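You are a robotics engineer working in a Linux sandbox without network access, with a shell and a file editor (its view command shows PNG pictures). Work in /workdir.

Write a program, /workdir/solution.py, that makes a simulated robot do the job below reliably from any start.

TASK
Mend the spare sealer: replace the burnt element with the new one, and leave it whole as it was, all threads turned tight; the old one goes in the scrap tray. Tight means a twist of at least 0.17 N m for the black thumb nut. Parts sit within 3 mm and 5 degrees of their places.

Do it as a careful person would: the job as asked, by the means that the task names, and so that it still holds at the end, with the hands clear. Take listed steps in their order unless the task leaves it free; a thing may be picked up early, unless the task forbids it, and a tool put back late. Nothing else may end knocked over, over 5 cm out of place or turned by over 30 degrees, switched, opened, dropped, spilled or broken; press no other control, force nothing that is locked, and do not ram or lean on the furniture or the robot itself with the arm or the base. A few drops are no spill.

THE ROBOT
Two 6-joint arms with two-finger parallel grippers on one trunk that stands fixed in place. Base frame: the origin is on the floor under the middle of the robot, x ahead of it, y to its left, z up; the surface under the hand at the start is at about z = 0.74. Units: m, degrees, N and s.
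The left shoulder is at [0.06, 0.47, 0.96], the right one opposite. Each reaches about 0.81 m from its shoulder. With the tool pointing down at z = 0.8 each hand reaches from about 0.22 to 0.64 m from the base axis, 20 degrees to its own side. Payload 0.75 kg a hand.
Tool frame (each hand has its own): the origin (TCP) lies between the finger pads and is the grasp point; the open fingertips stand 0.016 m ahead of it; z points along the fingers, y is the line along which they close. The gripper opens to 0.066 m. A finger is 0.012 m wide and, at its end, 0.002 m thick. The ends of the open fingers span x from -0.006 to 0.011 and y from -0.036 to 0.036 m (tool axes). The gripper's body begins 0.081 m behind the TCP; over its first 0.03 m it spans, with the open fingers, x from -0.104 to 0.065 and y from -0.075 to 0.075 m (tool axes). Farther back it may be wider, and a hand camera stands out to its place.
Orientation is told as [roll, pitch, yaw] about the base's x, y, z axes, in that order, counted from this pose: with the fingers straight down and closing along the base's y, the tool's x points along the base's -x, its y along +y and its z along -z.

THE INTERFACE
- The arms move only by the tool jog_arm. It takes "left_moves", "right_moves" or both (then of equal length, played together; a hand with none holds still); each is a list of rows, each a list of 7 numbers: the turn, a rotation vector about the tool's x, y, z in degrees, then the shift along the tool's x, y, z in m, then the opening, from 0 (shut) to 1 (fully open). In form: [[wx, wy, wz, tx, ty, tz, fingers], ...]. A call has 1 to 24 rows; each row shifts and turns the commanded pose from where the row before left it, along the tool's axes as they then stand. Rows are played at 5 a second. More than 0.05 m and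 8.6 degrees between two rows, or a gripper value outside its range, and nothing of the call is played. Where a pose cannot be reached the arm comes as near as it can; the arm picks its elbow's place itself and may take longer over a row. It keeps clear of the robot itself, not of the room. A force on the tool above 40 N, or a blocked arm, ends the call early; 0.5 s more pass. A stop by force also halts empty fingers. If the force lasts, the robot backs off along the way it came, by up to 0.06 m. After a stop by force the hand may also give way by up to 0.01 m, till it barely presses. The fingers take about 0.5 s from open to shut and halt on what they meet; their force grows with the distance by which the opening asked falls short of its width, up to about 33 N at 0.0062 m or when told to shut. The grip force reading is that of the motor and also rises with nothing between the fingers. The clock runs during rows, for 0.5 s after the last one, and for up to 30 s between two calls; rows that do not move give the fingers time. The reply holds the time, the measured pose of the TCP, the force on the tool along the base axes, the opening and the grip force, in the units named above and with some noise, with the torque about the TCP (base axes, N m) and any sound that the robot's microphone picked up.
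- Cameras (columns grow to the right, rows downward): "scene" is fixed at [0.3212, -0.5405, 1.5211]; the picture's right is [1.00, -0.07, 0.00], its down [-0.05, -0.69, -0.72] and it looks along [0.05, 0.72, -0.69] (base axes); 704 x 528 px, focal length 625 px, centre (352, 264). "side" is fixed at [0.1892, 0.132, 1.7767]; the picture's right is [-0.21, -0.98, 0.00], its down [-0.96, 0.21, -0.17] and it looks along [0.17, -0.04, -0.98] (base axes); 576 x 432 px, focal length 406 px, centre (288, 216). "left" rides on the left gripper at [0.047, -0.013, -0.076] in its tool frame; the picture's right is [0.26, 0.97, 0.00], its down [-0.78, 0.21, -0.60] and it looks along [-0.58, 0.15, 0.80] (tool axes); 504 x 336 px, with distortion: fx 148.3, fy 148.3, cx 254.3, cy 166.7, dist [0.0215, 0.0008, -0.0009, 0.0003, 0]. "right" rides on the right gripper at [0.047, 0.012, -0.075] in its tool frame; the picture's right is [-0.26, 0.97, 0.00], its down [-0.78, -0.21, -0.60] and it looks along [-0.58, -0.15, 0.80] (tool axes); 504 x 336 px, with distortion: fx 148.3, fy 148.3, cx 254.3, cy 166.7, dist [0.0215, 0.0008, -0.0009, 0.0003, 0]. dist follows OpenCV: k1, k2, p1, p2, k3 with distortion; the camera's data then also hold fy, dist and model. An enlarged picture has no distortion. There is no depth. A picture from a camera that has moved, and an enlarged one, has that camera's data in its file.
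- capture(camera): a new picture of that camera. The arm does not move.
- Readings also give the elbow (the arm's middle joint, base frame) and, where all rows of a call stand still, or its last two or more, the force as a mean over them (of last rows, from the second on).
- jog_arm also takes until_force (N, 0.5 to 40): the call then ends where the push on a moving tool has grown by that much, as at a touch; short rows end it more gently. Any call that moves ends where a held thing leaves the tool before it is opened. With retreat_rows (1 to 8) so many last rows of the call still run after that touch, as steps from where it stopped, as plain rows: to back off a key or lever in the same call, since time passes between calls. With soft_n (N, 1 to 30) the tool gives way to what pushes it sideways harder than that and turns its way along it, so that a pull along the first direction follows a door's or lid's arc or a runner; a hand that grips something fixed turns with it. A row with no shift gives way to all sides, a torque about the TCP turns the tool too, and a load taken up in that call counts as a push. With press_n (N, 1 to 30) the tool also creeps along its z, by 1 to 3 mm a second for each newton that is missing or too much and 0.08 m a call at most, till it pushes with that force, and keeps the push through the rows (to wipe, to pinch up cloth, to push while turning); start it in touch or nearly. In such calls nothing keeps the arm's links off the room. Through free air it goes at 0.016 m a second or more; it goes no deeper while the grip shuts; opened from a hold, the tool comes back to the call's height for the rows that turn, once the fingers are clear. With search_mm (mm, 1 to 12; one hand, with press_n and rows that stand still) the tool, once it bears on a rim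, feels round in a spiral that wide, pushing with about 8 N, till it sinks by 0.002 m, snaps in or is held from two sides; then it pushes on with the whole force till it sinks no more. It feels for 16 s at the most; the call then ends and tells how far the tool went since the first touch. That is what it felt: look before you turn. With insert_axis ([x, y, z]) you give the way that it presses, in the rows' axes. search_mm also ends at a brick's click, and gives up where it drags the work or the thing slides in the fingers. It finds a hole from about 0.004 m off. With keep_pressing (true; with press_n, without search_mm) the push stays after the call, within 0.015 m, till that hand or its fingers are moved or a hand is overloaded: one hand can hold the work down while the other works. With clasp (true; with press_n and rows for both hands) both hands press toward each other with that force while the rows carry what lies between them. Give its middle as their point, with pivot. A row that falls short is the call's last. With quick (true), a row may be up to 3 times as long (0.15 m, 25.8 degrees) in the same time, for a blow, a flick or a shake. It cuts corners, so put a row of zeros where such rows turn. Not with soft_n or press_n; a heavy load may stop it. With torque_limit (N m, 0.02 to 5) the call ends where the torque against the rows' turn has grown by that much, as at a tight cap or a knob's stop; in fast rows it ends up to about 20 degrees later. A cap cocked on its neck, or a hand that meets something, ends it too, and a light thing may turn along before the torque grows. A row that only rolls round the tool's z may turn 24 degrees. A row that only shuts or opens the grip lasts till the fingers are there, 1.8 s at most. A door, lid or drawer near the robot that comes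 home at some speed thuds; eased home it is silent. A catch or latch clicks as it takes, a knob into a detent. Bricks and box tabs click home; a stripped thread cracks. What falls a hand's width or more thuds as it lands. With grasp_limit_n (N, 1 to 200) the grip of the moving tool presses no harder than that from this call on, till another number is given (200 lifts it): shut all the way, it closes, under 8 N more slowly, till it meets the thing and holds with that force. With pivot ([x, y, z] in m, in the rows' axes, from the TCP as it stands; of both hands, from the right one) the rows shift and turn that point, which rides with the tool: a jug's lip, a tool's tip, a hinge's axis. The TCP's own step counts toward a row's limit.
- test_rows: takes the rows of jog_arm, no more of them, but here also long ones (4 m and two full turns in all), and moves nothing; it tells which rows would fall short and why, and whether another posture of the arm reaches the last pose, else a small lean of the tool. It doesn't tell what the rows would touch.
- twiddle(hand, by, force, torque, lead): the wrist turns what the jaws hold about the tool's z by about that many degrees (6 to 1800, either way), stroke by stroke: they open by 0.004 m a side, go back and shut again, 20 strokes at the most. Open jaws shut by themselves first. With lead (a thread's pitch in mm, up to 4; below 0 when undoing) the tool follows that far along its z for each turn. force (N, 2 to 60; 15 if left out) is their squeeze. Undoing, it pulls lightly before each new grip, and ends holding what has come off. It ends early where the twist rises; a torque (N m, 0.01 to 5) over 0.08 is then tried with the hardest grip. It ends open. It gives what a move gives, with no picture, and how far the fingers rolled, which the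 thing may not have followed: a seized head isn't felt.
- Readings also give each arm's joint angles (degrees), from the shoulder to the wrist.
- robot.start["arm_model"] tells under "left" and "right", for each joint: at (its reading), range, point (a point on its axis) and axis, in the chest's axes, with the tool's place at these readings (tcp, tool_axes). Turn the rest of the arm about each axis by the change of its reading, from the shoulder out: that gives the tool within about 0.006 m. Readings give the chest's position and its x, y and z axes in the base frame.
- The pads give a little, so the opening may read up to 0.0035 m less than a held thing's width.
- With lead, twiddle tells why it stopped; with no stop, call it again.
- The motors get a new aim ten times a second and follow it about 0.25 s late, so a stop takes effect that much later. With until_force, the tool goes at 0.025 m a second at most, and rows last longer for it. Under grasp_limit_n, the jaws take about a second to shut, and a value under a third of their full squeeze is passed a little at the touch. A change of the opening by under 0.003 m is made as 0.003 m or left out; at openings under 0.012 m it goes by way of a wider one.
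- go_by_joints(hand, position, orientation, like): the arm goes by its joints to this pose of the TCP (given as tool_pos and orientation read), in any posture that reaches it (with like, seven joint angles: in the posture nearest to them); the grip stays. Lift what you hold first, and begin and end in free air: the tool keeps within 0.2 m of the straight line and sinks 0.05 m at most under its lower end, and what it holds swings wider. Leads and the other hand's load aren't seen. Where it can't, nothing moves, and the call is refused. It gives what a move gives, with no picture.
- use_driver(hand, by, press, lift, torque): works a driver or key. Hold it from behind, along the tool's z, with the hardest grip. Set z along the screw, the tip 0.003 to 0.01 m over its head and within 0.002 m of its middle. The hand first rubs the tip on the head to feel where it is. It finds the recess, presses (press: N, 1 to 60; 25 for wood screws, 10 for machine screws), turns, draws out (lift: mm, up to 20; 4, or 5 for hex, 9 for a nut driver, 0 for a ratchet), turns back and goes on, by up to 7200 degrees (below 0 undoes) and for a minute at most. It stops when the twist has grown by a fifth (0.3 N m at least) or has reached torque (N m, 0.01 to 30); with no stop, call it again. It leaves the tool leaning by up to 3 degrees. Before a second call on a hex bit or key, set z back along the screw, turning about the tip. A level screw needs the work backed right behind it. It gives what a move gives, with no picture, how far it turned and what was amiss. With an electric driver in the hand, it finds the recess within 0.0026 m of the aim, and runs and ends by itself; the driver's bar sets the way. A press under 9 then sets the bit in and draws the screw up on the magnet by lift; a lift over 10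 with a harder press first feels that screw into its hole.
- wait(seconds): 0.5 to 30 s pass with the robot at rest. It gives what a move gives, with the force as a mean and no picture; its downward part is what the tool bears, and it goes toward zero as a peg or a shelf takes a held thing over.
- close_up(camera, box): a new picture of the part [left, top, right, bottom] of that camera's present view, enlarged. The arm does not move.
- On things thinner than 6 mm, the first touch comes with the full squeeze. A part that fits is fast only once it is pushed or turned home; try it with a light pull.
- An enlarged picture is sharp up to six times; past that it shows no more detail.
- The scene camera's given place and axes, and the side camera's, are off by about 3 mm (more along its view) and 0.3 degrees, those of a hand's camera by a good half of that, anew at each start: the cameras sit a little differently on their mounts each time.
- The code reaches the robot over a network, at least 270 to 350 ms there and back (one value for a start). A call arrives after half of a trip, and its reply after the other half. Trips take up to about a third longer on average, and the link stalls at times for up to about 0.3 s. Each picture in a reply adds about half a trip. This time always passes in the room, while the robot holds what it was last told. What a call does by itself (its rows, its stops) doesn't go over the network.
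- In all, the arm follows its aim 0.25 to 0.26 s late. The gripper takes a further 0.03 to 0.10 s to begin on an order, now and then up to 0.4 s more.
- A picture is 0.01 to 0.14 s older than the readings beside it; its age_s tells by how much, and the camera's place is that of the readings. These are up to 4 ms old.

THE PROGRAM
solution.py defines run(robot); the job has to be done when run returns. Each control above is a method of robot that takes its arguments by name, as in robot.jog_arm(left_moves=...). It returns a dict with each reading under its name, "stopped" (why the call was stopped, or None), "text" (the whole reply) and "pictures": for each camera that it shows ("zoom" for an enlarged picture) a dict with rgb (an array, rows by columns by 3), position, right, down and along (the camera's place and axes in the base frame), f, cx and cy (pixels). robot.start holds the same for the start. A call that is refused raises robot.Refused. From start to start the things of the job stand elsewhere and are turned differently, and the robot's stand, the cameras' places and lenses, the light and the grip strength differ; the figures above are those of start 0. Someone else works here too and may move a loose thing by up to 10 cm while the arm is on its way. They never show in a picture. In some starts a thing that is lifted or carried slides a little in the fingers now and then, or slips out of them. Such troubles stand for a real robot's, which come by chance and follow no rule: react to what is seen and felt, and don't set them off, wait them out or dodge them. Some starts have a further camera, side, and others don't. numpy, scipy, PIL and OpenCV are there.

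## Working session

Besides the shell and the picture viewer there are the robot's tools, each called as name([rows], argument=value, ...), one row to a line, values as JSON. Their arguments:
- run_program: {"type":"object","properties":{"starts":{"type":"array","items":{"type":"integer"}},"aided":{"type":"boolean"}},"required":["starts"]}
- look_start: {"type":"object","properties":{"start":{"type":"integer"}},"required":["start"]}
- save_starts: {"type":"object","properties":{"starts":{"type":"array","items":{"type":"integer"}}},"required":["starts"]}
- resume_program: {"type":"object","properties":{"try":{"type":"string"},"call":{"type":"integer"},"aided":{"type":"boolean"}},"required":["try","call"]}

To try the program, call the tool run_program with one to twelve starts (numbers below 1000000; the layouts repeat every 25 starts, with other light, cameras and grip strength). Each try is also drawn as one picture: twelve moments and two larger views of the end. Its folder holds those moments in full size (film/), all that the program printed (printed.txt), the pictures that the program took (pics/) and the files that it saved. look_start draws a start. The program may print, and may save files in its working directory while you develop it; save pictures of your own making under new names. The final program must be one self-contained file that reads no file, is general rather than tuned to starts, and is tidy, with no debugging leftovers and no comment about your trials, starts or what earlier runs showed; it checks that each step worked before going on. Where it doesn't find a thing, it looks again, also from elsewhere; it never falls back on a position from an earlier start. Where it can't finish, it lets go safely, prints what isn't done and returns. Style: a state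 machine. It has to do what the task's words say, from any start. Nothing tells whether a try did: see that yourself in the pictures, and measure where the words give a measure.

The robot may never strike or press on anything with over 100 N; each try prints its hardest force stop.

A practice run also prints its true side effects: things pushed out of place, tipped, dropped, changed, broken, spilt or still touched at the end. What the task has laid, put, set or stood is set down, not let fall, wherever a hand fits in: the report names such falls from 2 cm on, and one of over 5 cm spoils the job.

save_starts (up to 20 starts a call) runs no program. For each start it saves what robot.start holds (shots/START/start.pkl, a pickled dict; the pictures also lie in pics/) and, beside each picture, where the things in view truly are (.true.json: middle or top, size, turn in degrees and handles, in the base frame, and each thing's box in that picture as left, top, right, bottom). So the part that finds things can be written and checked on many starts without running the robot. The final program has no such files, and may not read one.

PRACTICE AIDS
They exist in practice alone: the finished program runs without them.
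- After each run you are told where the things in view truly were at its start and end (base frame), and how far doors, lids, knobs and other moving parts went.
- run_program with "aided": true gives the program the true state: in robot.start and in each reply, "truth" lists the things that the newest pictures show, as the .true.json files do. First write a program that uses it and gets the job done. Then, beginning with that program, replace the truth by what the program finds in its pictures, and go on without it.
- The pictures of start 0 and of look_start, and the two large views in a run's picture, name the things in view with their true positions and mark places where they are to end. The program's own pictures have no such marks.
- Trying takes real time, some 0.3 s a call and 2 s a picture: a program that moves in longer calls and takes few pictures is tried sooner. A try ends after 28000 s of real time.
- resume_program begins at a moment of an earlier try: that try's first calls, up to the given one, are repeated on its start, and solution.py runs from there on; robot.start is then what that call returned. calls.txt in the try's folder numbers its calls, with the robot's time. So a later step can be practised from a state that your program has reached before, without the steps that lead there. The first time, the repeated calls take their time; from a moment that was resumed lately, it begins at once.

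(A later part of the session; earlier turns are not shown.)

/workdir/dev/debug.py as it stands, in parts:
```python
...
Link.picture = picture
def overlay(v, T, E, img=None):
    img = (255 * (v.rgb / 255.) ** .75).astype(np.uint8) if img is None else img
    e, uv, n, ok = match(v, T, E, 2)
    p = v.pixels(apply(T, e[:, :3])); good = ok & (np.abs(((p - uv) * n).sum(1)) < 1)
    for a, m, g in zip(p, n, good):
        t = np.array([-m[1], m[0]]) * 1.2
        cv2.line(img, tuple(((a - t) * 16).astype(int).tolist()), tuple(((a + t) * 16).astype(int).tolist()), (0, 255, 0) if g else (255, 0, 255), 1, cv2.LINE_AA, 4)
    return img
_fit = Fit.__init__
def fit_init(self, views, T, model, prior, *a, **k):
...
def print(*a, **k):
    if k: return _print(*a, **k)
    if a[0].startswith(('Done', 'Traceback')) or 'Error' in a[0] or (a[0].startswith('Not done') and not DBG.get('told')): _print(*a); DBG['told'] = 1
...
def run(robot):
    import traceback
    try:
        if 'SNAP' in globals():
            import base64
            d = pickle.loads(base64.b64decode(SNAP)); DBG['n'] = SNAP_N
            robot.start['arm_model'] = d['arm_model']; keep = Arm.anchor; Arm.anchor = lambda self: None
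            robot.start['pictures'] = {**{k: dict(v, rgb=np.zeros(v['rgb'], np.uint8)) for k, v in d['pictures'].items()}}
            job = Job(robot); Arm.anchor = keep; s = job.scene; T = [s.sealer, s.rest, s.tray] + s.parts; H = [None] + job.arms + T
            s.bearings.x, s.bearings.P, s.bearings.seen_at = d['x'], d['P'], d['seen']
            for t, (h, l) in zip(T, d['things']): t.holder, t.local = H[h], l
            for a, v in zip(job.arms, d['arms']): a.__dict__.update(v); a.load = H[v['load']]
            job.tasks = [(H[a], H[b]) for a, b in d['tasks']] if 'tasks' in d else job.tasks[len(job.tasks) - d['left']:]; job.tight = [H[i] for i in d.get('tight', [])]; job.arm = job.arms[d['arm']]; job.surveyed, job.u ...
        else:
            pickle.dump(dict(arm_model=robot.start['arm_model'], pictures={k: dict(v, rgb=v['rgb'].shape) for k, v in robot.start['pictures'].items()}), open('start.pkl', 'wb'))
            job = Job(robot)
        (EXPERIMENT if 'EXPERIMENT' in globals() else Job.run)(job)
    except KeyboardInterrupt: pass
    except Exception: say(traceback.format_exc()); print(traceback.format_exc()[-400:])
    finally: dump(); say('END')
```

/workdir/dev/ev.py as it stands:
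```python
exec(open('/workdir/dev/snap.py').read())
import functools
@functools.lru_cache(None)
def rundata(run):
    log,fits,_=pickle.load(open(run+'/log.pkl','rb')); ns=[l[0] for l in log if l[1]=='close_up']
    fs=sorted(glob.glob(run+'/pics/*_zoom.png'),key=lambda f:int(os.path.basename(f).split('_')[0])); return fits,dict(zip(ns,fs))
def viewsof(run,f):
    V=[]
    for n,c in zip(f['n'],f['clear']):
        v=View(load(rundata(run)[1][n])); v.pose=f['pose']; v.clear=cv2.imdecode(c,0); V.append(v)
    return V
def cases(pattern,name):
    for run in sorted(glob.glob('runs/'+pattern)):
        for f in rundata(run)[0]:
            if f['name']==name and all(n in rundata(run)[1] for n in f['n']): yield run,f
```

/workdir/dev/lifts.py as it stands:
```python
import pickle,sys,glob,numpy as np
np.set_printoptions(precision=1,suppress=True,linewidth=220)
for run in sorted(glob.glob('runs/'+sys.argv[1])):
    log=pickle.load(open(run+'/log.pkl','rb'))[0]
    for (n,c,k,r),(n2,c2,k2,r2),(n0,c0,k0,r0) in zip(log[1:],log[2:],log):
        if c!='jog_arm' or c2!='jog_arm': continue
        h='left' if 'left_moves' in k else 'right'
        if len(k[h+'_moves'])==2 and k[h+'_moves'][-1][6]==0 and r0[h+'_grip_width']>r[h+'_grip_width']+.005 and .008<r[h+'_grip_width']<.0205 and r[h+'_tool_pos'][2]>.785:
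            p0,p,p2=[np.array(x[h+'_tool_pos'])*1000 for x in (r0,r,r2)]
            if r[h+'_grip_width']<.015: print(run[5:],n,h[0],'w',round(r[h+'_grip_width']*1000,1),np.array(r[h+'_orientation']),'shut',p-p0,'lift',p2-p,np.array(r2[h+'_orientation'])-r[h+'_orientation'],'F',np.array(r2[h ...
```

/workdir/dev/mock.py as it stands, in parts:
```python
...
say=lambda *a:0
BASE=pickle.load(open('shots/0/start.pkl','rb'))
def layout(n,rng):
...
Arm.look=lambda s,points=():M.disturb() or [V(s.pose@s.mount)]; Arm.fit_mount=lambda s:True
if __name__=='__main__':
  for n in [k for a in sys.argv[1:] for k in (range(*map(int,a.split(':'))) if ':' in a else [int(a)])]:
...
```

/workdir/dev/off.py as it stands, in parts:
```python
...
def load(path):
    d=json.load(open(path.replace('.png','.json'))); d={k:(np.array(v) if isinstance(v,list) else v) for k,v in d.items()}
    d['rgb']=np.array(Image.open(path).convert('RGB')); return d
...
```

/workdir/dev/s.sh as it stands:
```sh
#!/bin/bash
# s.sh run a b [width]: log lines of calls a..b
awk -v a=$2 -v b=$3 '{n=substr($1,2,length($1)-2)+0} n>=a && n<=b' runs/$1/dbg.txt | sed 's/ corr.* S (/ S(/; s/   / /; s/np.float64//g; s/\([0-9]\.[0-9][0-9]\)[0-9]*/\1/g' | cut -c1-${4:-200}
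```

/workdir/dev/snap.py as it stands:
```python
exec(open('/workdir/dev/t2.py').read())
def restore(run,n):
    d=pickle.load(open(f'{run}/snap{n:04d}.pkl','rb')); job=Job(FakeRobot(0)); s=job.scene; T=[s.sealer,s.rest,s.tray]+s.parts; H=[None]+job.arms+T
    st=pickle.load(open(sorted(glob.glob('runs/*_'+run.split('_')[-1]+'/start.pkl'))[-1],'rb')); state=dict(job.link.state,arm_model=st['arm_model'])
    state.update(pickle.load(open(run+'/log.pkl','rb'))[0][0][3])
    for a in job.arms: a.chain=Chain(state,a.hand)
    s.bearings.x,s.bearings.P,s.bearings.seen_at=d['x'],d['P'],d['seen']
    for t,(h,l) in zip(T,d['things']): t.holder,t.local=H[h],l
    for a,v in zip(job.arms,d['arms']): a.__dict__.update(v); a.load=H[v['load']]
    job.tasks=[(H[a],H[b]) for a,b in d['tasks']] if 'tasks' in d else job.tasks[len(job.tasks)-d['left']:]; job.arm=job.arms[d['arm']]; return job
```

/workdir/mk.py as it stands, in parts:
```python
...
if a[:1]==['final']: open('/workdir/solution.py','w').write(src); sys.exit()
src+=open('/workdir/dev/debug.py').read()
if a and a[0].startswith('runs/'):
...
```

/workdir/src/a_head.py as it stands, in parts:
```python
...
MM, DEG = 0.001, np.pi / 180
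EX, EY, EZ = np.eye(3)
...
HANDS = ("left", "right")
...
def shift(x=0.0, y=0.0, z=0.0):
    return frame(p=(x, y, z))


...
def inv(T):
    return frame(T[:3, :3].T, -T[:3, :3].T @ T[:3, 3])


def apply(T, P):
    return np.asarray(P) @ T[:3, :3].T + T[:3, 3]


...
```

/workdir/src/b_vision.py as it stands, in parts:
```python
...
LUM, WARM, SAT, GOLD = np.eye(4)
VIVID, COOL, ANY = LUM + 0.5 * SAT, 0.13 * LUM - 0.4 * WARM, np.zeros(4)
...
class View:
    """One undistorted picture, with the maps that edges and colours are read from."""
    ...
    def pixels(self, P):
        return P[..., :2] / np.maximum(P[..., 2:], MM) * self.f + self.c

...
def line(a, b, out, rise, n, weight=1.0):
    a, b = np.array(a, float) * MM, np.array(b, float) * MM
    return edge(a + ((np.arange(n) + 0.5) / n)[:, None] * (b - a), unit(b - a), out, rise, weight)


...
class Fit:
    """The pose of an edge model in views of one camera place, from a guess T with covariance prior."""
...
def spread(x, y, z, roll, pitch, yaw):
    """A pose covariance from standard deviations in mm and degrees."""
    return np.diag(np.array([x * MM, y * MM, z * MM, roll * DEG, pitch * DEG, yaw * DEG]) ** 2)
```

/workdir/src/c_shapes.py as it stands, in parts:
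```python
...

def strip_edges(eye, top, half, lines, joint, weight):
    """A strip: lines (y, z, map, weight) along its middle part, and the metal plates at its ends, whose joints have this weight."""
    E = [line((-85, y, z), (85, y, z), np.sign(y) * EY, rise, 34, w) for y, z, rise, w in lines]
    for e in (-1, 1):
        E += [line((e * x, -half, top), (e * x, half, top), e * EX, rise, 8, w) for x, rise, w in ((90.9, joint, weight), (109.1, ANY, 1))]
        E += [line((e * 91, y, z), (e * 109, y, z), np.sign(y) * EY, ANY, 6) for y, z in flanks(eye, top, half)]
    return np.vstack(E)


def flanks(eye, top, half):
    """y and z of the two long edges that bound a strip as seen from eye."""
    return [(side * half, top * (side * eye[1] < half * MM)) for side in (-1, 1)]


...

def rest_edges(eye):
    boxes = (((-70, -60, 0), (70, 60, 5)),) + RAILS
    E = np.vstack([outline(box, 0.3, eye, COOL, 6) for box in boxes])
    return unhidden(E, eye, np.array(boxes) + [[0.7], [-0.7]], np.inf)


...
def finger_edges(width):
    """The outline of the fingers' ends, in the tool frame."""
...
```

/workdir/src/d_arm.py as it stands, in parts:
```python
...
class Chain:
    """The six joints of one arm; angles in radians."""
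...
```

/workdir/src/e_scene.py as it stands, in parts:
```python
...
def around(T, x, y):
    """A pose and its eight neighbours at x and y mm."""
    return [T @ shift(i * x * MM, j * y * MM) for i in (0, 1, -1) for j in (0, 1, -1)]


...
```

View /tmp/a.png

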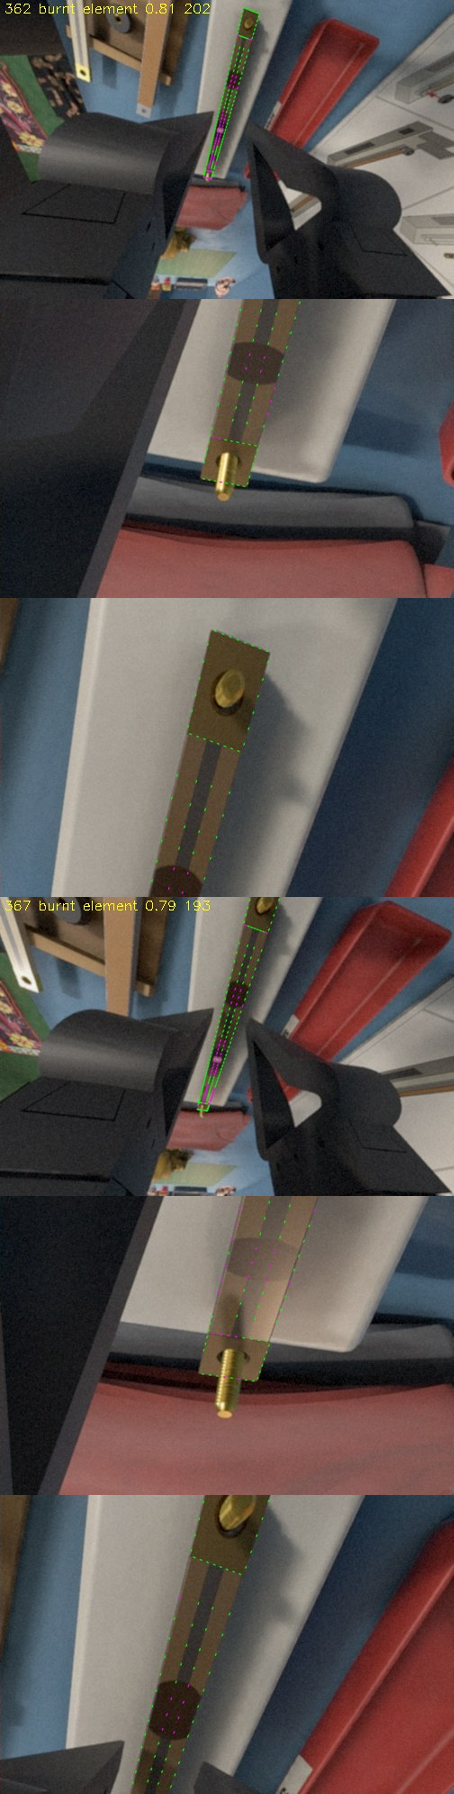

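```bash
cd /workdir && sed -i "s|log=pickle.load(open(run+'/log.pkl','rb'))\[0\]|log=[l for l in pickle.load(open(run+'/log.pkl','rb'))[0] if l[1]!='close_up']|" dev/lifts.py && python dev/lifts.py '02[12]_*' | sed 's/  */ /g; s/_start/:/'
```

```text
021:0 387 l w 12.8 [ 1.1 0.5 -93.5] shut [ 0. -0.1 -0.1] lift [ 0.5 0.2 23.7] [-0.1 0. 0.2] F [-0.2 -0.1 -6.7] 
021:1 437 r w 12.8 [-3.3 0.6 81.5] shut [-0.5 -0.5 -0.7] lift [ 1.1 1.6 25.8] [-0.1 -0.4 0.1] F [11.7 13.4 -4.5] 
021:1 516 r w 12.8 [-3.9 1.1 81.2] shut [0.1 0. 0. ] lift [-0.4 -0.3 22.7] [ 0.2 0.2 -0.3] F [ 3. 1.1 -7.3] 
021:10 407 l w 12.8 [ 1. -0.2 -76.5] shut [-0.4 -0.5 0.2] lift [ 0.4 0.6 23.3] [ 0.2 0.1 -0.1] F [ 0.1 0.3 -6.2] 
021:11 405 r w 12.8 [-1. 2.7 91.9] shut [ 0. -0.2 -0.4] lift [-1.1 -0.4 23.7] [0.3 0.2 0.2] F [-0.9 -0.5 -6.4] 
021:2 386 l w 12.7 [ -1. -3. -83.5] shut [-0.3 0.2 -0.7] lift [ 0.7 -0.7 25. ] [ 0.1 -0.1 0.3] F [ 4.3 -2.7 -6.2] 
021:2 453 l w 12.7 [ -0.5 -2.2 -83.3] shut [ 0.2 0.2 -0.5] lift [-0.3 0.6 22.5] [ 0. 0.1 -0.1] F [ 2. -1.3 -5.4] 
021:3 390 l w 12.8 [ -2.3 -11.8 -71.3] shut [0. 0.1 0. ] lift [-0.3 0.8 23.6] [0. 0.3 0. ] F [ 0.2 0.8 -6.8] 
021:3 489 l w 12.8 [ -2.7 -1.4 -71.5] shut [-0.1 0. -0.2] lift [-0.4 0.5 23.2] [ 0. -0.1 -0.1] F [ 0.4 1.2 -5.5] 
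021:4 431 r w 12.8 [ 1.8 -1.3 97.5] shut [-0.3 -0.2 -0.8] lift [ 0.5 0.2 23.5] [0.2 0.1 0. ] F [ 0.9 -0.7 -6.6] 
021:5 382 l w 12.7 [ 2.5 -18.2 -95.6] shut [-0.3 -0.1 -0.2] lift [ 0.8 -0.9 24.2] [0. 0.1 0.4] F [ 4.6 -3.3 -6.2] 
021:5 545 l w 12.7 [ 1.8 2. -94.2] shut [-0.6 -0.9 0. ] lift [-0.2 0.4 23.5] [0.2 0. 0.2] F [ 0.5 -2.7 -6.3] 
021:6 431 r w 12.9 [ 1.6 1.4 76.3] shut [-0.1 -1.2 0.1] lift [ 0.8 0.2 22.7] [0.1 0.3 0.1] F [ 2.6 1.8 -6.8] 
021:6 527 r w 12.9 [ 1.2 2. 76.1] shut [ 0. 0. -0.2] lift [-1. -0.1 22. ] [0. 0.5 0. ] F [ 0.1 -1.3 -6.5] 
021:7 374 l w 12.8 [ 1.6 -10.4 -88.1] shut [-0.2 -0.1 -0.4] lift [-0.2 0.5 23.2] [0. 0.3 0. ] F [ 2.1 -1.1 -6.6] 
021:9 371 l w 12.8 [ 0.4 0.7 -79.1] shut [-0.3 1.4 -1.5] lift [ 0.4 -1. 24.3] [ 0.1 -0.2 0. ] F [-0.5 0.9 -7.1] 
022:25 383 l w 12.8 [ 1.1 -0.6 -93.4] shut [ 0.2 0.3 -0.5] lift [ 0.1 0.8 23.3] [-0.2 0. 0. ] F [ 0.4 0. -7.3] 
022:27 383 l w 12.9 [ -0.6 -3.1 -83. ] shut [-0.4 0. -0.5] lift [ 1. -1.8 25.4] [ 0.3 -0.1 0. ] F [ 6. -4.7 -4.8] 
022:28 366 l w 12.9 [ -2.4 -2. -72.7] shut [-0.1 -0.1 -0.3] lift [-0.4 0.8 22.9] [-0.3 0.2 0. ] F [-0.3 -1. -5.9] 
022:29 439 r w 12.9 [ 1.8 -1.8 97.2] shut [0.5 0.5 0. ] lift [ 0.3 -0.4 23. ] [-0.1 0.2 -0.2] F [ 0.3 0.5 -6.3] 
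022:30 378 l w 12.9 [ 1.6 -8.3 -94.7] shut [-0.1 0.2 -0.8] lift [ 0.3 0.6 23.6] [ 0.2 -0.1 -0.1] F [ 1.2 -1.4 -6.3] 
022:32 365 l w 12.7 [ 1.6 -10.4 -88.4] shut [ 0.2 0.3 -0.9] lift [ 0. -0.4 23.6] [-0.2 0.1 0.3] F [ 0.9 -0.6 -6.4] 
022:34 394 l w 12.9 [ 0.7 -0.3 -78.5] shut [0.1 0.1 1.5] lift [-1. 0.5 21.5] [ 0. -0.1 0.1] F [-0.7 -0.4 -6.6] 
022:35 372 l w 12.0 [ 1.2 -1.2 -75.4] shut [-0.3 0.1 -1.3] lift [-5.8 3.6 3. ] [-1.4 1.9 0. ] F [ 3.1 -3.9 -22.6] 
022:36 401 r w 12.9 [-0.6 2.1 91.6] shut [-0.2 -0.1 -0.3] lift [ 0. -0.8 23.2] [0.2 0.1 0. ] F [-1.1 0.4 -6.6] 
```

```bash
cd /workdir && cat > /tmp/h.py <<'E'
import pickle,sys,glob,numpy as np
for run in sorted(glob.glob('runs/022_*')):
    log=[l for l in pickle.load(open(run+'/log.pkl','rb'))[0] if l[1]=='jog_arm']; W={}
    for n,c,k,r in log:
        h='left' if 'left_moves' in k else 'right'; w=r[h+'_grip_width']*1000
        if k[h+'_moves'][-1][6]==0 and len(k[h+'_moves'])==2: W.setdefault(h[0]+('nut' if w>21 else 'cov' if w>15 else 'el'),[]).append(w)
    print(run[-2:],{k:(round(min(v),1),round(float(np.median(v)),1)) for k,v in W.items()})
E
python /tmp/h.py; ls runs/022_start35/film | head -20; python - <<'E'
import sys
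exec(open('/workdir/dev/ev.py').read())
from PIL import Image
P=rundata('runs/022_start34')[1]; 
import subprocess
print(subprocess.run("grep STATE runs/022_start34/dbg.txt | sed -n 12,22p; dev/s.sh 022_start35 374 374 900 | grep truth",shell=True,capture_output=True,text=True).stdout)
E
```

```text
25 {'lnut': (22.9, 23.5), 'lcov': (19.1, 19.1), 'lel': (12.8, 12.8)}
26 {'rnut': (22.9, 23.5)}
27 {'rnut': (22.9, 23.5), 'lnut': (22.9, 23.2), 'lcov': (19.3, 19.3), 'lel': (12.8, 12.8)}
28 {'rnut': (23.0, 23.0), 'lnut': (23.0, 23.5), 'lcov': (19.3, 19.3), 'lel': (12.9, 12.9), 'rel': (12.9, 12.9)}
29 {'rnut': (22.9, 23.7), 'rcov': (19.2, 19.2), 'rel': (12.9, 12.9)}
30 {'rnut': (22.8, 23.1), 'lnut': (22.8, 23.4), 'lcov': (19.1, 19.1), 'lel': (12.9, 12.9)}
31 {'rnut': (23.0, 23.5)}
32 {'rnut': (22.8, 23.5), 'lnut': (22.8, 23.5), 'lcov': (19.2, 19.2), 'lel': (12.7, 12.8), 'rel': (12.7, 12.7)}
33 {}
34 {'lnut': (23.0, 23.4), 'lcov': (19.1, 19.1), 'lel': (12.9, 12.9)}
35 {'lnut': (22.9, 23.6), 'lcov': (19.2, 19.2), 'lel': (12.0, 12.0)}
36 {'rnut': (22.8, 23.8), 'rcov': (19.1, 19.1), 'rel': (12.9, 12.9)}
00_0s.png
01_38s.png
02_65s.png
03_103s.png
04_154s.png
05_227s.png
06_282s.png
07_395s.png
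08_550s.png
09_721s.png
10_799s.png
11_909s.png
[343] STATE back_off [('cover', 'strip rest')] t=708
[345] STATE search [('cover', 'strip rest')] t=710
[350] STATE take [('cover', 'strip rest')] t=714
[364] STATE set_down [('cover', 'strip rest')] t=735
[380] STATE take [('burnt element', 'scrap tray')] t=752
[396] STATE set_down [('burnt element', 'scrap tray')] t=774
[412] STATE take [('new element', 'sealer')] t=794
[427] STATE fit [('new element', 'sealer')] t=821
[451] STATE take [('cover', 'sealer')] t=845
[466] STATE fit [('cover', 'sealer')] t=871
[500] STATE take [('rear nut', 'sealer')] t=904
[374] truth new (277.0 149.0 758.0) -88.0 0; cover (358.0 136.0 761.0) -87.0 0; nut (315.0 185.0 752.0) -29.0 0; nut (317.0 130.0 752.0) -3.0 0; bur (469.0 94.0 802.0) -75.0 0
```

```bash
cd /workdir && cat > /tmp/h.py <<'E'
exec(open('/workdir/dev/ev.py').read())
ims=[]
for run,f in cases('022_start34','sealer'):
    if 396<f['n'][0]<436 and f['share']>.7:
        for v in viewsof(run,f)[:1]:
            x,y=np.meshgrid(np.arange(-125,125,.2),np.arange(20,-20,-.2)); 
            uv=v.pixels(apply(f['T'],np.dstack([x,y,0*x+60])*MM)).astype(np.float32)
            im=cv2.remap(v.rgb,uv[...,0],uv[...,1],cv2.INTER_CUBIC); im=(255*(im/255)**.6).astype(np.uint8)
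            for yy in(-6,6): im[int((20-yy)*5),::12]=(0,255,0)
            ims.append(im); print(f['n'],inv(f['T'])[:3,3]/MM)
cv2.imwrite('/tmp/a.png',np.vstack(ims)[...,::-1])
E
python /tmp/h.py
```

```text
[398, 399, 400] [-93.4  85.9 227.8]
[410, 411, 412] [-90.7  83.5 180.3]
[415, 416, 417] [  55.6 -147.   232. ]
[420, 421, 422] [  59.  -149.8  125.1]
[429, 430, 431] [ 83.4  15.6 229.1]
[434, 435, 436] [ 83.   14.  172.3]
```

View /tmp/a.png

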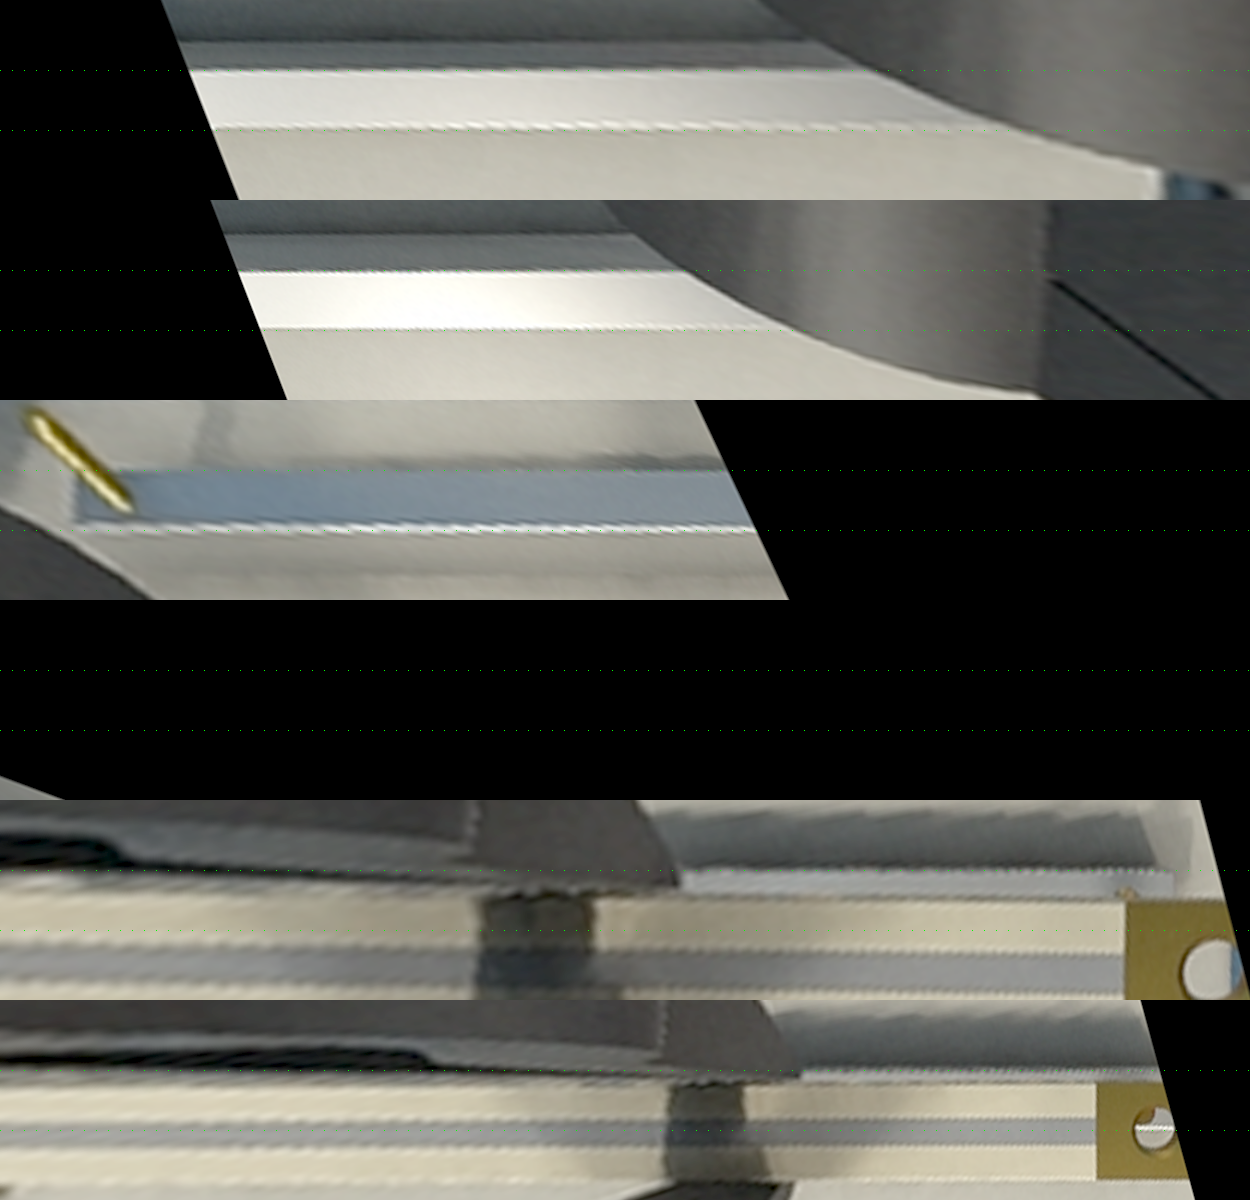

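```bash
cd /workdir && dev/s.sh 022_start26 155 181 150 | grep -v truth; dev/s.sh 022_start31 162 174 150 | grep -v truth;  dev/s.sh 022_start33 0 40 150 | grep -v truth; python dev/ov.py 0.9 3 022_start26 sealer:166 sealer:359 022_start31 sealer:172; ls runs/022_start33/*.jpg | head -5; cat dev/ov.py
```

```text
[158] sight right True 0.83 143 S(446.9 -37.9 -98.3)
[158] see front nut  True 0.91 44 n0/1 moved (-0.3 0.0 0.4 -0.0 -0.2 -0.0) sd (0.7 0.3 1.6) onS (76.5 -142.5 5.4)
[158] STATE undo [('rear nut', 'strip rest')] t=327
[161] sight right True 0.98 81 S(448.7 -37.2 -98.8)
[161] see rear nut  True 0.94 45 n0/1 moved (0.3 0.0 0.3 0.0 -0.1 -0.0) sd (1.2 0.3 1.0) onS (-99.7 0.0 66.8)
[164] sight right True 0.90 90 S(448.8 -37.2 -98.8)
[164] see rear nut  True 0.81 39 n0/9 moved (-1.0 -0.1 -0.6 0.3 0.7 -0.0) sd (1.4 0.4 0.7) onS (-100.7 -0.1 66.3)
[167] sight right False 0.54 50 S(448.8 -37.2 -98.8)
[167] track scrap tray True 0.85 39 moved (1.0 5.5 0.7) onS (15.7 120.3)
[167] TROUBLE the sealer is not where it was
[167] STATE back_off [('rear nut', 'strip rest')] t=341
[169] STATE search [('rear nut', 'strip rest')] t=345
[171] sight right True 0.91 267 S(448.6 -36.4 -98.8)
[171] STATE undo [('rear nut', 'strip rest')] t=348
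[174] sight right True 0.98 85 S(449.2 -36.3 -98.9)
[174] see rear nut  True 0.84 40 n1/9 moved (1.2 0.1 0.2 0.3 0.2 -0.0) sd (1.3 0.2 0.9) onS (-99.5 -0.0 66.5)
[177] sight right True 0.91 92 S(449.3 -36.3 -98.9)
[177] see rear nut  True 0.90 43 n0/1 moved (-1.1 -0.3 -0.6 0.3 0.9 0.0) sd (1.3 0.4 0.7) onS (-100.6 -0.3 65.9)
[180] sight right False 0.53 49 S(449.3 -36.3 -98.9)
[180] TROUBLE the sealer is not where it was
[180] STATE back_off [('rear nut', 'strip rest')] t=362
[164] sight right True 0.81 158 S(478.2 -82.2 -102.2)
[164] see front nut  True 0.94 45 n0/1 moved (0.0 0.2 0.0 -0.0 -0.2 0.0) sd (0.7 0.3 1.6) onS (27.8 -155.0 5.0)
[164] STATE undo [('rear nut', 'strip rest')] t=356
[167] sight right True 0.94 74 S(479.1 -82.2 -102.3)
[167] see rear nut  True 0.82 40 n3/9 moved (-0.4 0.2 0.4 0.0 -0.5 -0.0) sd (1.2 0.4 1.0) onS (-100.4 0.2 66.9)
[170] sight right True 0.88 86 S(479.2 -81.9 -102.2)
[170] track strip rest True 0.91 32 moved (-2.5 -1.1 -0.8) onS (5.0 -152.8)
[170] see rear nut  True 0.85 41 n3/9 moved (0.1 -0.3 -0.6 0.1 -0.0 0.0) sd (1.3 0.4 0.7) onS (-100.3 -0.2 66.3)
[173] sight right False 0.46 43 S(479.2 -81.9 -102.2)
[173] track scrap tray True 0.90 38 moved (1.2 2.7 0.3) onS (19.4 103.1)
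[173] TROUBLE the sealer is not where it was
[173] STATE back_off [('rear nut', 'strip rest')] t=371
[0] STATE survey [('front nut', 'strip rest')] t=0
[6] STATE calibrate [('front nut', 'strip rest')] t=8
[40] TROUBLE the left hand's camera shows no sealer
[40] STATE back_off [('front nut', 'strip rest')] t=66
"""ov.py scale cols run name:n[:panels] ... [run ...] -> /tmp/a.png  (the overlay whose first picture is at or just before call n)"""
import cv2,numpy as np,sys,glob,os
k,cols=float(sys.argv[1]),int(sys.argv[2]); I=[]
for a in sys.argv[3:]:
    if ':' not in a: run='runs/'+a; continue
    name,n,*part=a.split(':'); f=[f for f in sorted(glob.glob(f'{run}/fit*_{name}.jpg')) if int(os.path.basename(f)[3:7])<=int(n)][-1]
    im=cv2.imread(f); T=[im[:,i:i+504] for i in range(0,im.shape[1],504)]
    I+=[cv2.resize(t,None,fx=k,fy=k,interpolation=cv2.INTER_CUBIC) for t in ([T[int(c)] for c in part[0]] if part else T)]
I+=[0*I[0]]*(-len(I)%cols)
cv2.imwrite('/tmp/a.png',np.vstack([np.hstack(I[i:i+cols]) for i in range(0,len(I),cols)]))ls: cannot access 'runs/022_start33/*.jpg': No such file or directory
```

View /tmp/a.png

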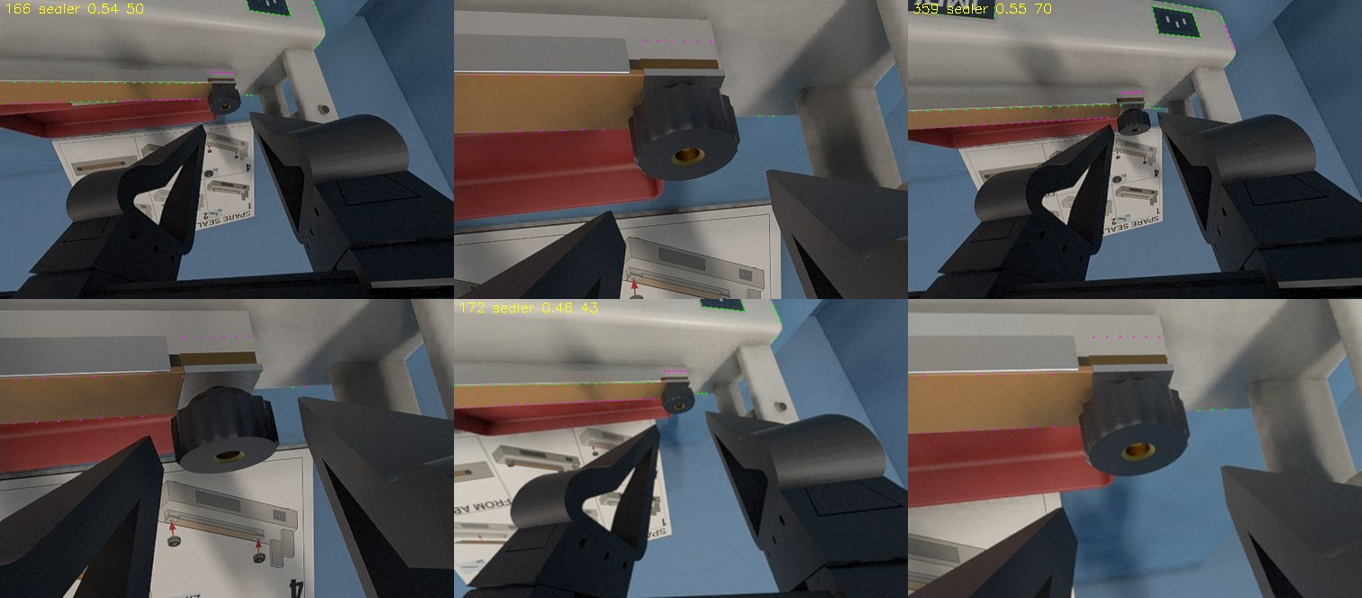

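```bash
cd /workdir && cat > /tmp/h.py <<'E'
exec(open('/workdir/dev/ev.py').read())
src=open('/workdir/dev/debug.py').read(); exec(src[src.index('def overlay'):src.index('_fit = Fit')])
def mounts(run):
    log=pickle.load(open(run+'/log.pkl','rb'))[0]; st=pickle.load(open(run+'/start.pkl','rb')); state=dict(pickle.load(open('shots/0/start.pkl','rb')),arm_model=st['arm_model'])
    for n,c,k,r in log:
        state.update(r)
        if c=='close_up' and k['box']==[189,110,315,194] and n in rundata(run)[1]:
            h=k['camera']; told=inv(Chain(state,h).tool)@View(dict(st['pictures'][h],rgb=np.zeros((9,9,3),np.uint8))).pose
            yield n,h,state[h+'_grip_width']/MM,told,View(load(rundata(run)[1][n]))
if __name__=='__main__':
  ims=[]
  for n,h,w,told,v in list(mounts('runs/022_start33'))[:9]:
    f=Fit([v],inv(told),lambda e:finger_edges(w),spread(2.5,2.5,2.5,.02,.02,.02),reach=13); print(n,h,w,round(f.share,2),(inv(f.T)-told)[:3,3]/MM); ims.append(overlay(v,f.T,finger_edges(w)))
  cv2.imwrite('/tmp/a.png',np.vstack([np.hstack(ims[i:i+2]) for i in (0,2)])[...,::-1])
  for run in sorted(glob.glob('runs/02[12]_*')):
    if run!='runs/022_start33': print(run[5:],[(h[0],round(float(Fit([v],inv(told),lambda e:finger_edges(w),spread(2.5,2.5,2.5,.02,.02,.02),reach=13).share),2)) for n,h,w,told,v in mounts(run)])
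E
cp /tmp/h.py dev/mounts.py; python /tmp/h.py | sed "s/[()',]//g"
```

```text
12 left 20.299999999999997 0.32 [-1.1  1.  -2.5]
16 left 20.299999999999997 0.31 [-0.8  1.  -2.4]
20 left 20.299999999999997 0.31 [-0.4  1.  -2.2]
24 left 20.299999999999997 0.35 [-1.2  0.9 -2.7]
28 left 20.299999999999997 0.38 [-0.8  1.  -2.3]
32 left 20.299999999999997 0.31 [-1.   1.  -2.5]
36 left 20.299999999999997 0.34 [-0.5  0.9 -2.8]
40 left 20.299999999999997 0.35 [-1.3  0.9 -2.6]
46 left 20.299999999999997 0.32 [-1.1  1.  -2.6]
021_start0 [l 0.78 l 0.98 r 0.85 r 0.89]
021_start1 [l 0.84 l 0.98 r 0.6 r 0.79]
021_start10 [l 0.85 l 0.98 r 0.79 r 0.96]
021_start11 [l 0.85 l 1.0 r 0.85 r 0.94]
021_start2 [l 0.85 l 0.95 r 0.81 r 1.0]
021_start3 [l 0.82 l 0.89 r 0.85 r 0.91]
021_start4 [l 0.88 l 0.98 r 0.84 r 0.86]
021_start5 [l 0.79 l 0.97 r 0.78 r 0.91]
021_start6 [l 0.85 l 0.81 r 0.82 r 0.79]
021_start7 [l 0.82 l 0.86 r 0.82 r 0.95]
021_start8 []
021_start9 [l 0.87 l 0.95 r 0.79 r 1.0]
022_start25 [l 0.79 l 0.98 r 0.82 r 0.92]
022_start26 [l 0.85 l 1.0 r 0.79 r 0.45]
022_start27 [l 0.85 l 0.88 r 0.85 r 0.94]
022_start28 [l 0.84 l 0.93 r 0.84 r 0.98]
022_start29 [l 0.84 l 0.93 r 0.85 r 0.97]
022_start30 [l 0.81 l 0.96 r 0.79 r 0.91]
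022_start31 [l 0.85 l 0.88 r 0.85 r 0.88]
022_start32 [l 0.76 l 0.91 r 0.84 r 0.93]
022_start34 [l 0.85 l 0.78 r 0.85 r 1.0]
022_start35 [l 0.71 l 0.91 r 0.85 r 0.95]
022_start36 [l 0.84 l 0.95 r 0.78 r 1.0]
```

View /tmp/a.png

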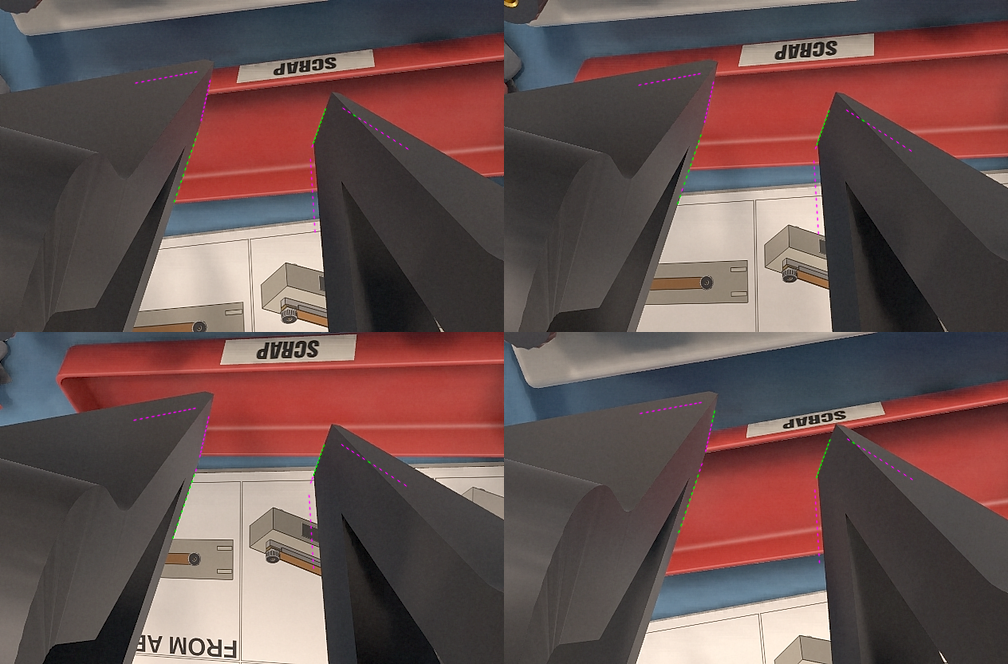

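```bash
cd /workdir && cat > /tmp/h.py <<'E'
__name__='x'; exec(open('/workdir/dev/mounts.py').read())
def fe(w,rise):
    E=finger_edges(w); E[:,9:13]=rise; return E
for run in sorted(glob.glob('runs/02[12]_*')):
    out=[]; L=list(mounts(run))
    for hand in HANDS:
      l=[x for x in L if x[1]==hand][:2]
      for rise in (VIVID,ANY) if l else ():
        T,cov=inv(l[0][3]),spread(2.5,2.5,2.5,.02,.02,.02); s=[]
        for n,h,w,told,v in l:
            f=max((Fit([v],G@T,lambda e:fe(w,rise),cov,reach=8) for G in around(np.eye(4),2,2)[:1 if s else 9]),key=lambda f:f.share); T,cov=f.T,f.cov; s.append(f'{f.share:.2f}')
        out.append(' '.join(s)+str((inv(T)-told)[:3,3]/MM))
    print(run[14:],*out,sep=' | ')
E
python /tmp/h.py
```

```text
0 | 0.78 0.93[-2.1 -0.6  2.9] | 1.00 1.00[-2.1 -0.6  2.9] | 0.85 0.89[ 0.2  1.1 -0.2] | 1.00 0.89[ 0.2  1.1 -0.2]
1 | 0.84 0.98[ 0.6 -0.6 -2.3] | 0.99 0.98[ 0.6 -0.6 -2.3] | 0.60 0.79[-0.4 -2.1  1.7] | 0.96 0.90[-0.4 -2.1  1.6]
10 | 0.85 0.96[-2.   2.3 -3.6] | 1.00 0.98[-2.   2.3 -3.6] | 0.79 0.96[ 0.1 -2.   0.7] | 1.00 0.96[ 0.1 -2.   0.7]
11 | 0.85 0.87[-3.3 -1.3  2.2] | 1.00 0.85[-3.3 -1.3  2.2] | 0.85 0.94[-2.8 -1.9  2.1] | 1.00 0.94[-2.8 -1.9  2.1]
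2 | 0.85 0.91[-2.   1.6  0.4] | 1.00 0.95[-2.   1.6  0.4] | 0.81 0.97[2.9 0.6 0.2] | 0.94 0.97[2.9 0.6 0.2]
3 | 0.82 0.89[ 1.3  1.2 -1.4] | 0.96 1.00[ 1.3  1.2 -1.4] | 0.85 0.91[-0.3 -0.3 -1.6] | 0.99 0.91[-0.3 -0.3 -1.6]
4 | 0.88 0.98[-1.1 -0.2 -1.6] | 0.99 1.00[-1.1 -0.2 -1.6] | 0.84 0.86[ 1.7  1.2 -2.9] | 1.00 0.88[ 1.7  1.2 -2.9]
5 | 0.79 0.84[ 2.7  1.5 -2.3] | 0.97 0.88[ 2.7  1.5 -2.3] | 0.78 0.91[ 0.2  0.5 -0.3] | 0.96 1.00[ 0.2  0.5 -0.3]
6 | 0.85 0.81[-0.5 -0.9 -2.5] | 1.00 0.82[-0.5 -0.9 -2.5] | 0.82 0.79[ 0.2  0.7 -0.5] | 0.97 0.98[ 0.2  0.7 -0.4]
7 | 0.82 0.82[ 0.5  0.1 -1.2] | 0.99 0.88[ 0.5  0.1 -1.2] | 0.82 0.95[-1.3  0.6  0.3] | 0.97 0.98[-1.3  0.6  0.3]
8
9 | 0.87 0.87[-1.1  0.1 -0.3] | 1.00 0.87[-1.1  0.  -0.3] | 0.79 1.00[ 0.1 -0.4  0.4] | 1.00 1.00[ 0.1 -0.4  0.4]
25 | 0.79 0.98[-3.5  1.5  1.4] | 0.94 1.00[-3.5  1.5  1.4] | 0.82 0.92[-2.3 -1.2  2.4] | 1.00 0.96[-2.3 -1.2  2.4]
26 | 0.85 1.00[-0.1 -0.6 -0.2] | 1.00 1.00[-0.1 -0.6 -0.2] | 0.81 0.84[ 3.   1.3 -4.1] | 0.97 1.00[ 3.   1.3 -4.1]
27 | 0.85 0.88[-1.3 -0.1 -2.5] | 0.99 1.00[-1.3 -0.1 -2.5] | 0.85 0.94[-1.  -2.3  2.7] | 1.00 0.94[-1.  -2.3  2.7]
28 | 0.84 0.91[-0.2 -2.1 -1.2] | 0.99 0.98[-0.2 -2.1 -1.2] | 0.84 0.98[ 1.3 -1.   0.4] | 0.97 0.98[ 1.3 -1.   0.4]
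29 | 0.84 0.93[-0.6 -0.2 -0.7] | 0.96 0.96[-0.6 -0.2 -0.7] | 0.85 0.88[ 2.5  0.1 -2.5] | 1.00 0.90[ 2.5  0.1 -2.5]
30 | 0.81 0.84[-0.   0.6 -2.3] | 1.00 0.88[-0.1  0.6 -2.3] | 0.79 0.91[-1.1 -0.7  3. ] | 0.99 0.92[-1.1 -0.7  3.1]
31 | 0.85 0.88[-1.   0.  -1.7] | 0.99 0.96[-1.   0.  -1.7] | 0.85 0.81[ 2.   0.7 -1.3] | 1.00 0.90[ 2.   0.7 -1.3]
32 | 0.76 0.89[-0.2  0.1 -0.6] | 0.99 0.95[-0.2  0.1 -0.6] | 0.84 0.93[-0.7 -1.1 -0.8] | 0.99 0.93[-0.7 -1.1 -0.8]
33 | 0.68 0.79[-2.8  0.7 -3.5] | 0.96 0.97[-2.9  0.8 -3.1]
34 | 0.85 0.75[ 0.2 -1.8 -5.3] | 1.00 0.85[ 0.2 -1.8 -5.3] | 0.85 0.95[ 2.  -0.3 -2.8] | 1.00 0.95[ 2.  -0.3 -2.8]
35 | 0.71 0.93[-2.1  0.  -1.1] | 1.00 0.95[-2.1  0.  -1.1] | 0.85 0.95[ 1.5 -0.3  0.2] | 1.00 0.95[ 1.5 -0.2  0.2]
36 | 0.84 0.92[ 0.4  1.1 -3.7] | 1.00 0.90[ 0.4  1.  -3.8] | 0.78 0.98[ 0.9  1.1 -1.6] | 0.96 0.98[ 0.9  1.1 -1.6]
```

```bash
cd /workdir && cat > /tmp/e.py <<'E'
from dev.ed import *
with Ed(C) as e:
    e.cut('def strip_edges(','def rest_edges','''def flanks(eye, half, bottom, top):
    """y and z of the two long edges that bound a bar as seen from eye."""
    return [(side * half, top if side * eye[1] < half * MM else bottom) for side in (-1, 1)]


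def strip_edges(eye, lines, plate, joint, weight):
    """A strip: lines (y, z, map, weight) along its middle part, and the metal plates at its ends, whose joints have this weight."""
    half, _, top = plate
    E = [line((-85, y, z), (85, y, z), np.sign(y) * EY, rise, 34, w) for y, z, rise, w in lines]
    for e in (-1, 1):
        E += [line((e * x, -half, top), (e * x, half, top), e * EX, rise, 8, w) for x, rise, w in ((90.9, joint, weight), (109.1, ANY, 1))]
        E += [line((e * 91, y, z), (e * 109, y, z), np.sign(y) * EY, ANY, 6) for y, z in flanks(eye, *plate)]
    return np.vstack(E)


def cover_edges(eye):
    return strip_edges(eye, [(y, 9, -WARM, 1) for y in (-9.62, 9.62)], (9.85, 7.5, 9), -WARM, 3)


def element_edges(weight):
    def edges(eye):
        lines = [(y, z, ANY, 1) for y, z in flanks(eye, 6.9, 0, 5)] + [(y, 5, WARM + LUM, 0.4) for y in (-2, 2)]
        return strip_edges(eye, lines, (7, 0, 5), GOLD, weight)
    return edges


''')
E
PYTHONPATH=. python /tmp/e.py; cat > /tmp/h2.py <<'E'
exec(open('/workdir/dev/ev.py').read())
opts={'warm':-WARM,'gold':-1.5*GOLD,'mix':-1.3*GOLD-.3*WARM,'any':ANY}
for kind in ('mounted','cover'):
    R={k:[] for k in opts}; i=0
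    for run,f in cases('022_*','sealer' if kind=='mounted' else 'cover'):
        i+=1
        if f['share']<.45 or (kind=='mounted' and (f['n'][0]>290 or i%5)): continue
        V=viewsof(run,f); T=f['T']@shift(z=.0575) if kind=='mounted' else f['T']
        for k,rise in opts.items():
            m=lambda eye:np.vstack([line((-85,y,9),(85,y,9),np.sign(y)*EY,rise,34) for y in(-9.62,9.62)])
            g=Fit(V,T,m,spread(1,1,1,.5,.5,.5),reach=5)
            if g.seen>15: R[k].append(g.share)
    for k,v in R.items(): print(kind,k,len(v),np.percentile(v,[2,10,25,50,75])*100)
E
python /tmp/h2.py
```

```text
mounted warm 80 [ 35.1  49.9  76.1  98.7 100. ]
mounted gold 80 [ 75.8  84.9  90.3  97.5 100. ]
mounted mix 80 [ 65.9  75.4  89.6  97.6 100. ]
mounted any 80 [ 73.2  84.1  90.3 100.  100. ]
cover warm 104 [68.1 74.  84.4 93.6 98.8]
cover gold 104 [74.  78.4 88.  95.1 99. ]
cover mix 104 [71.9 76.4 88.  94.9 99. ]
cover any 104 [74.  80.2 87.8 94.2 98.7]
```

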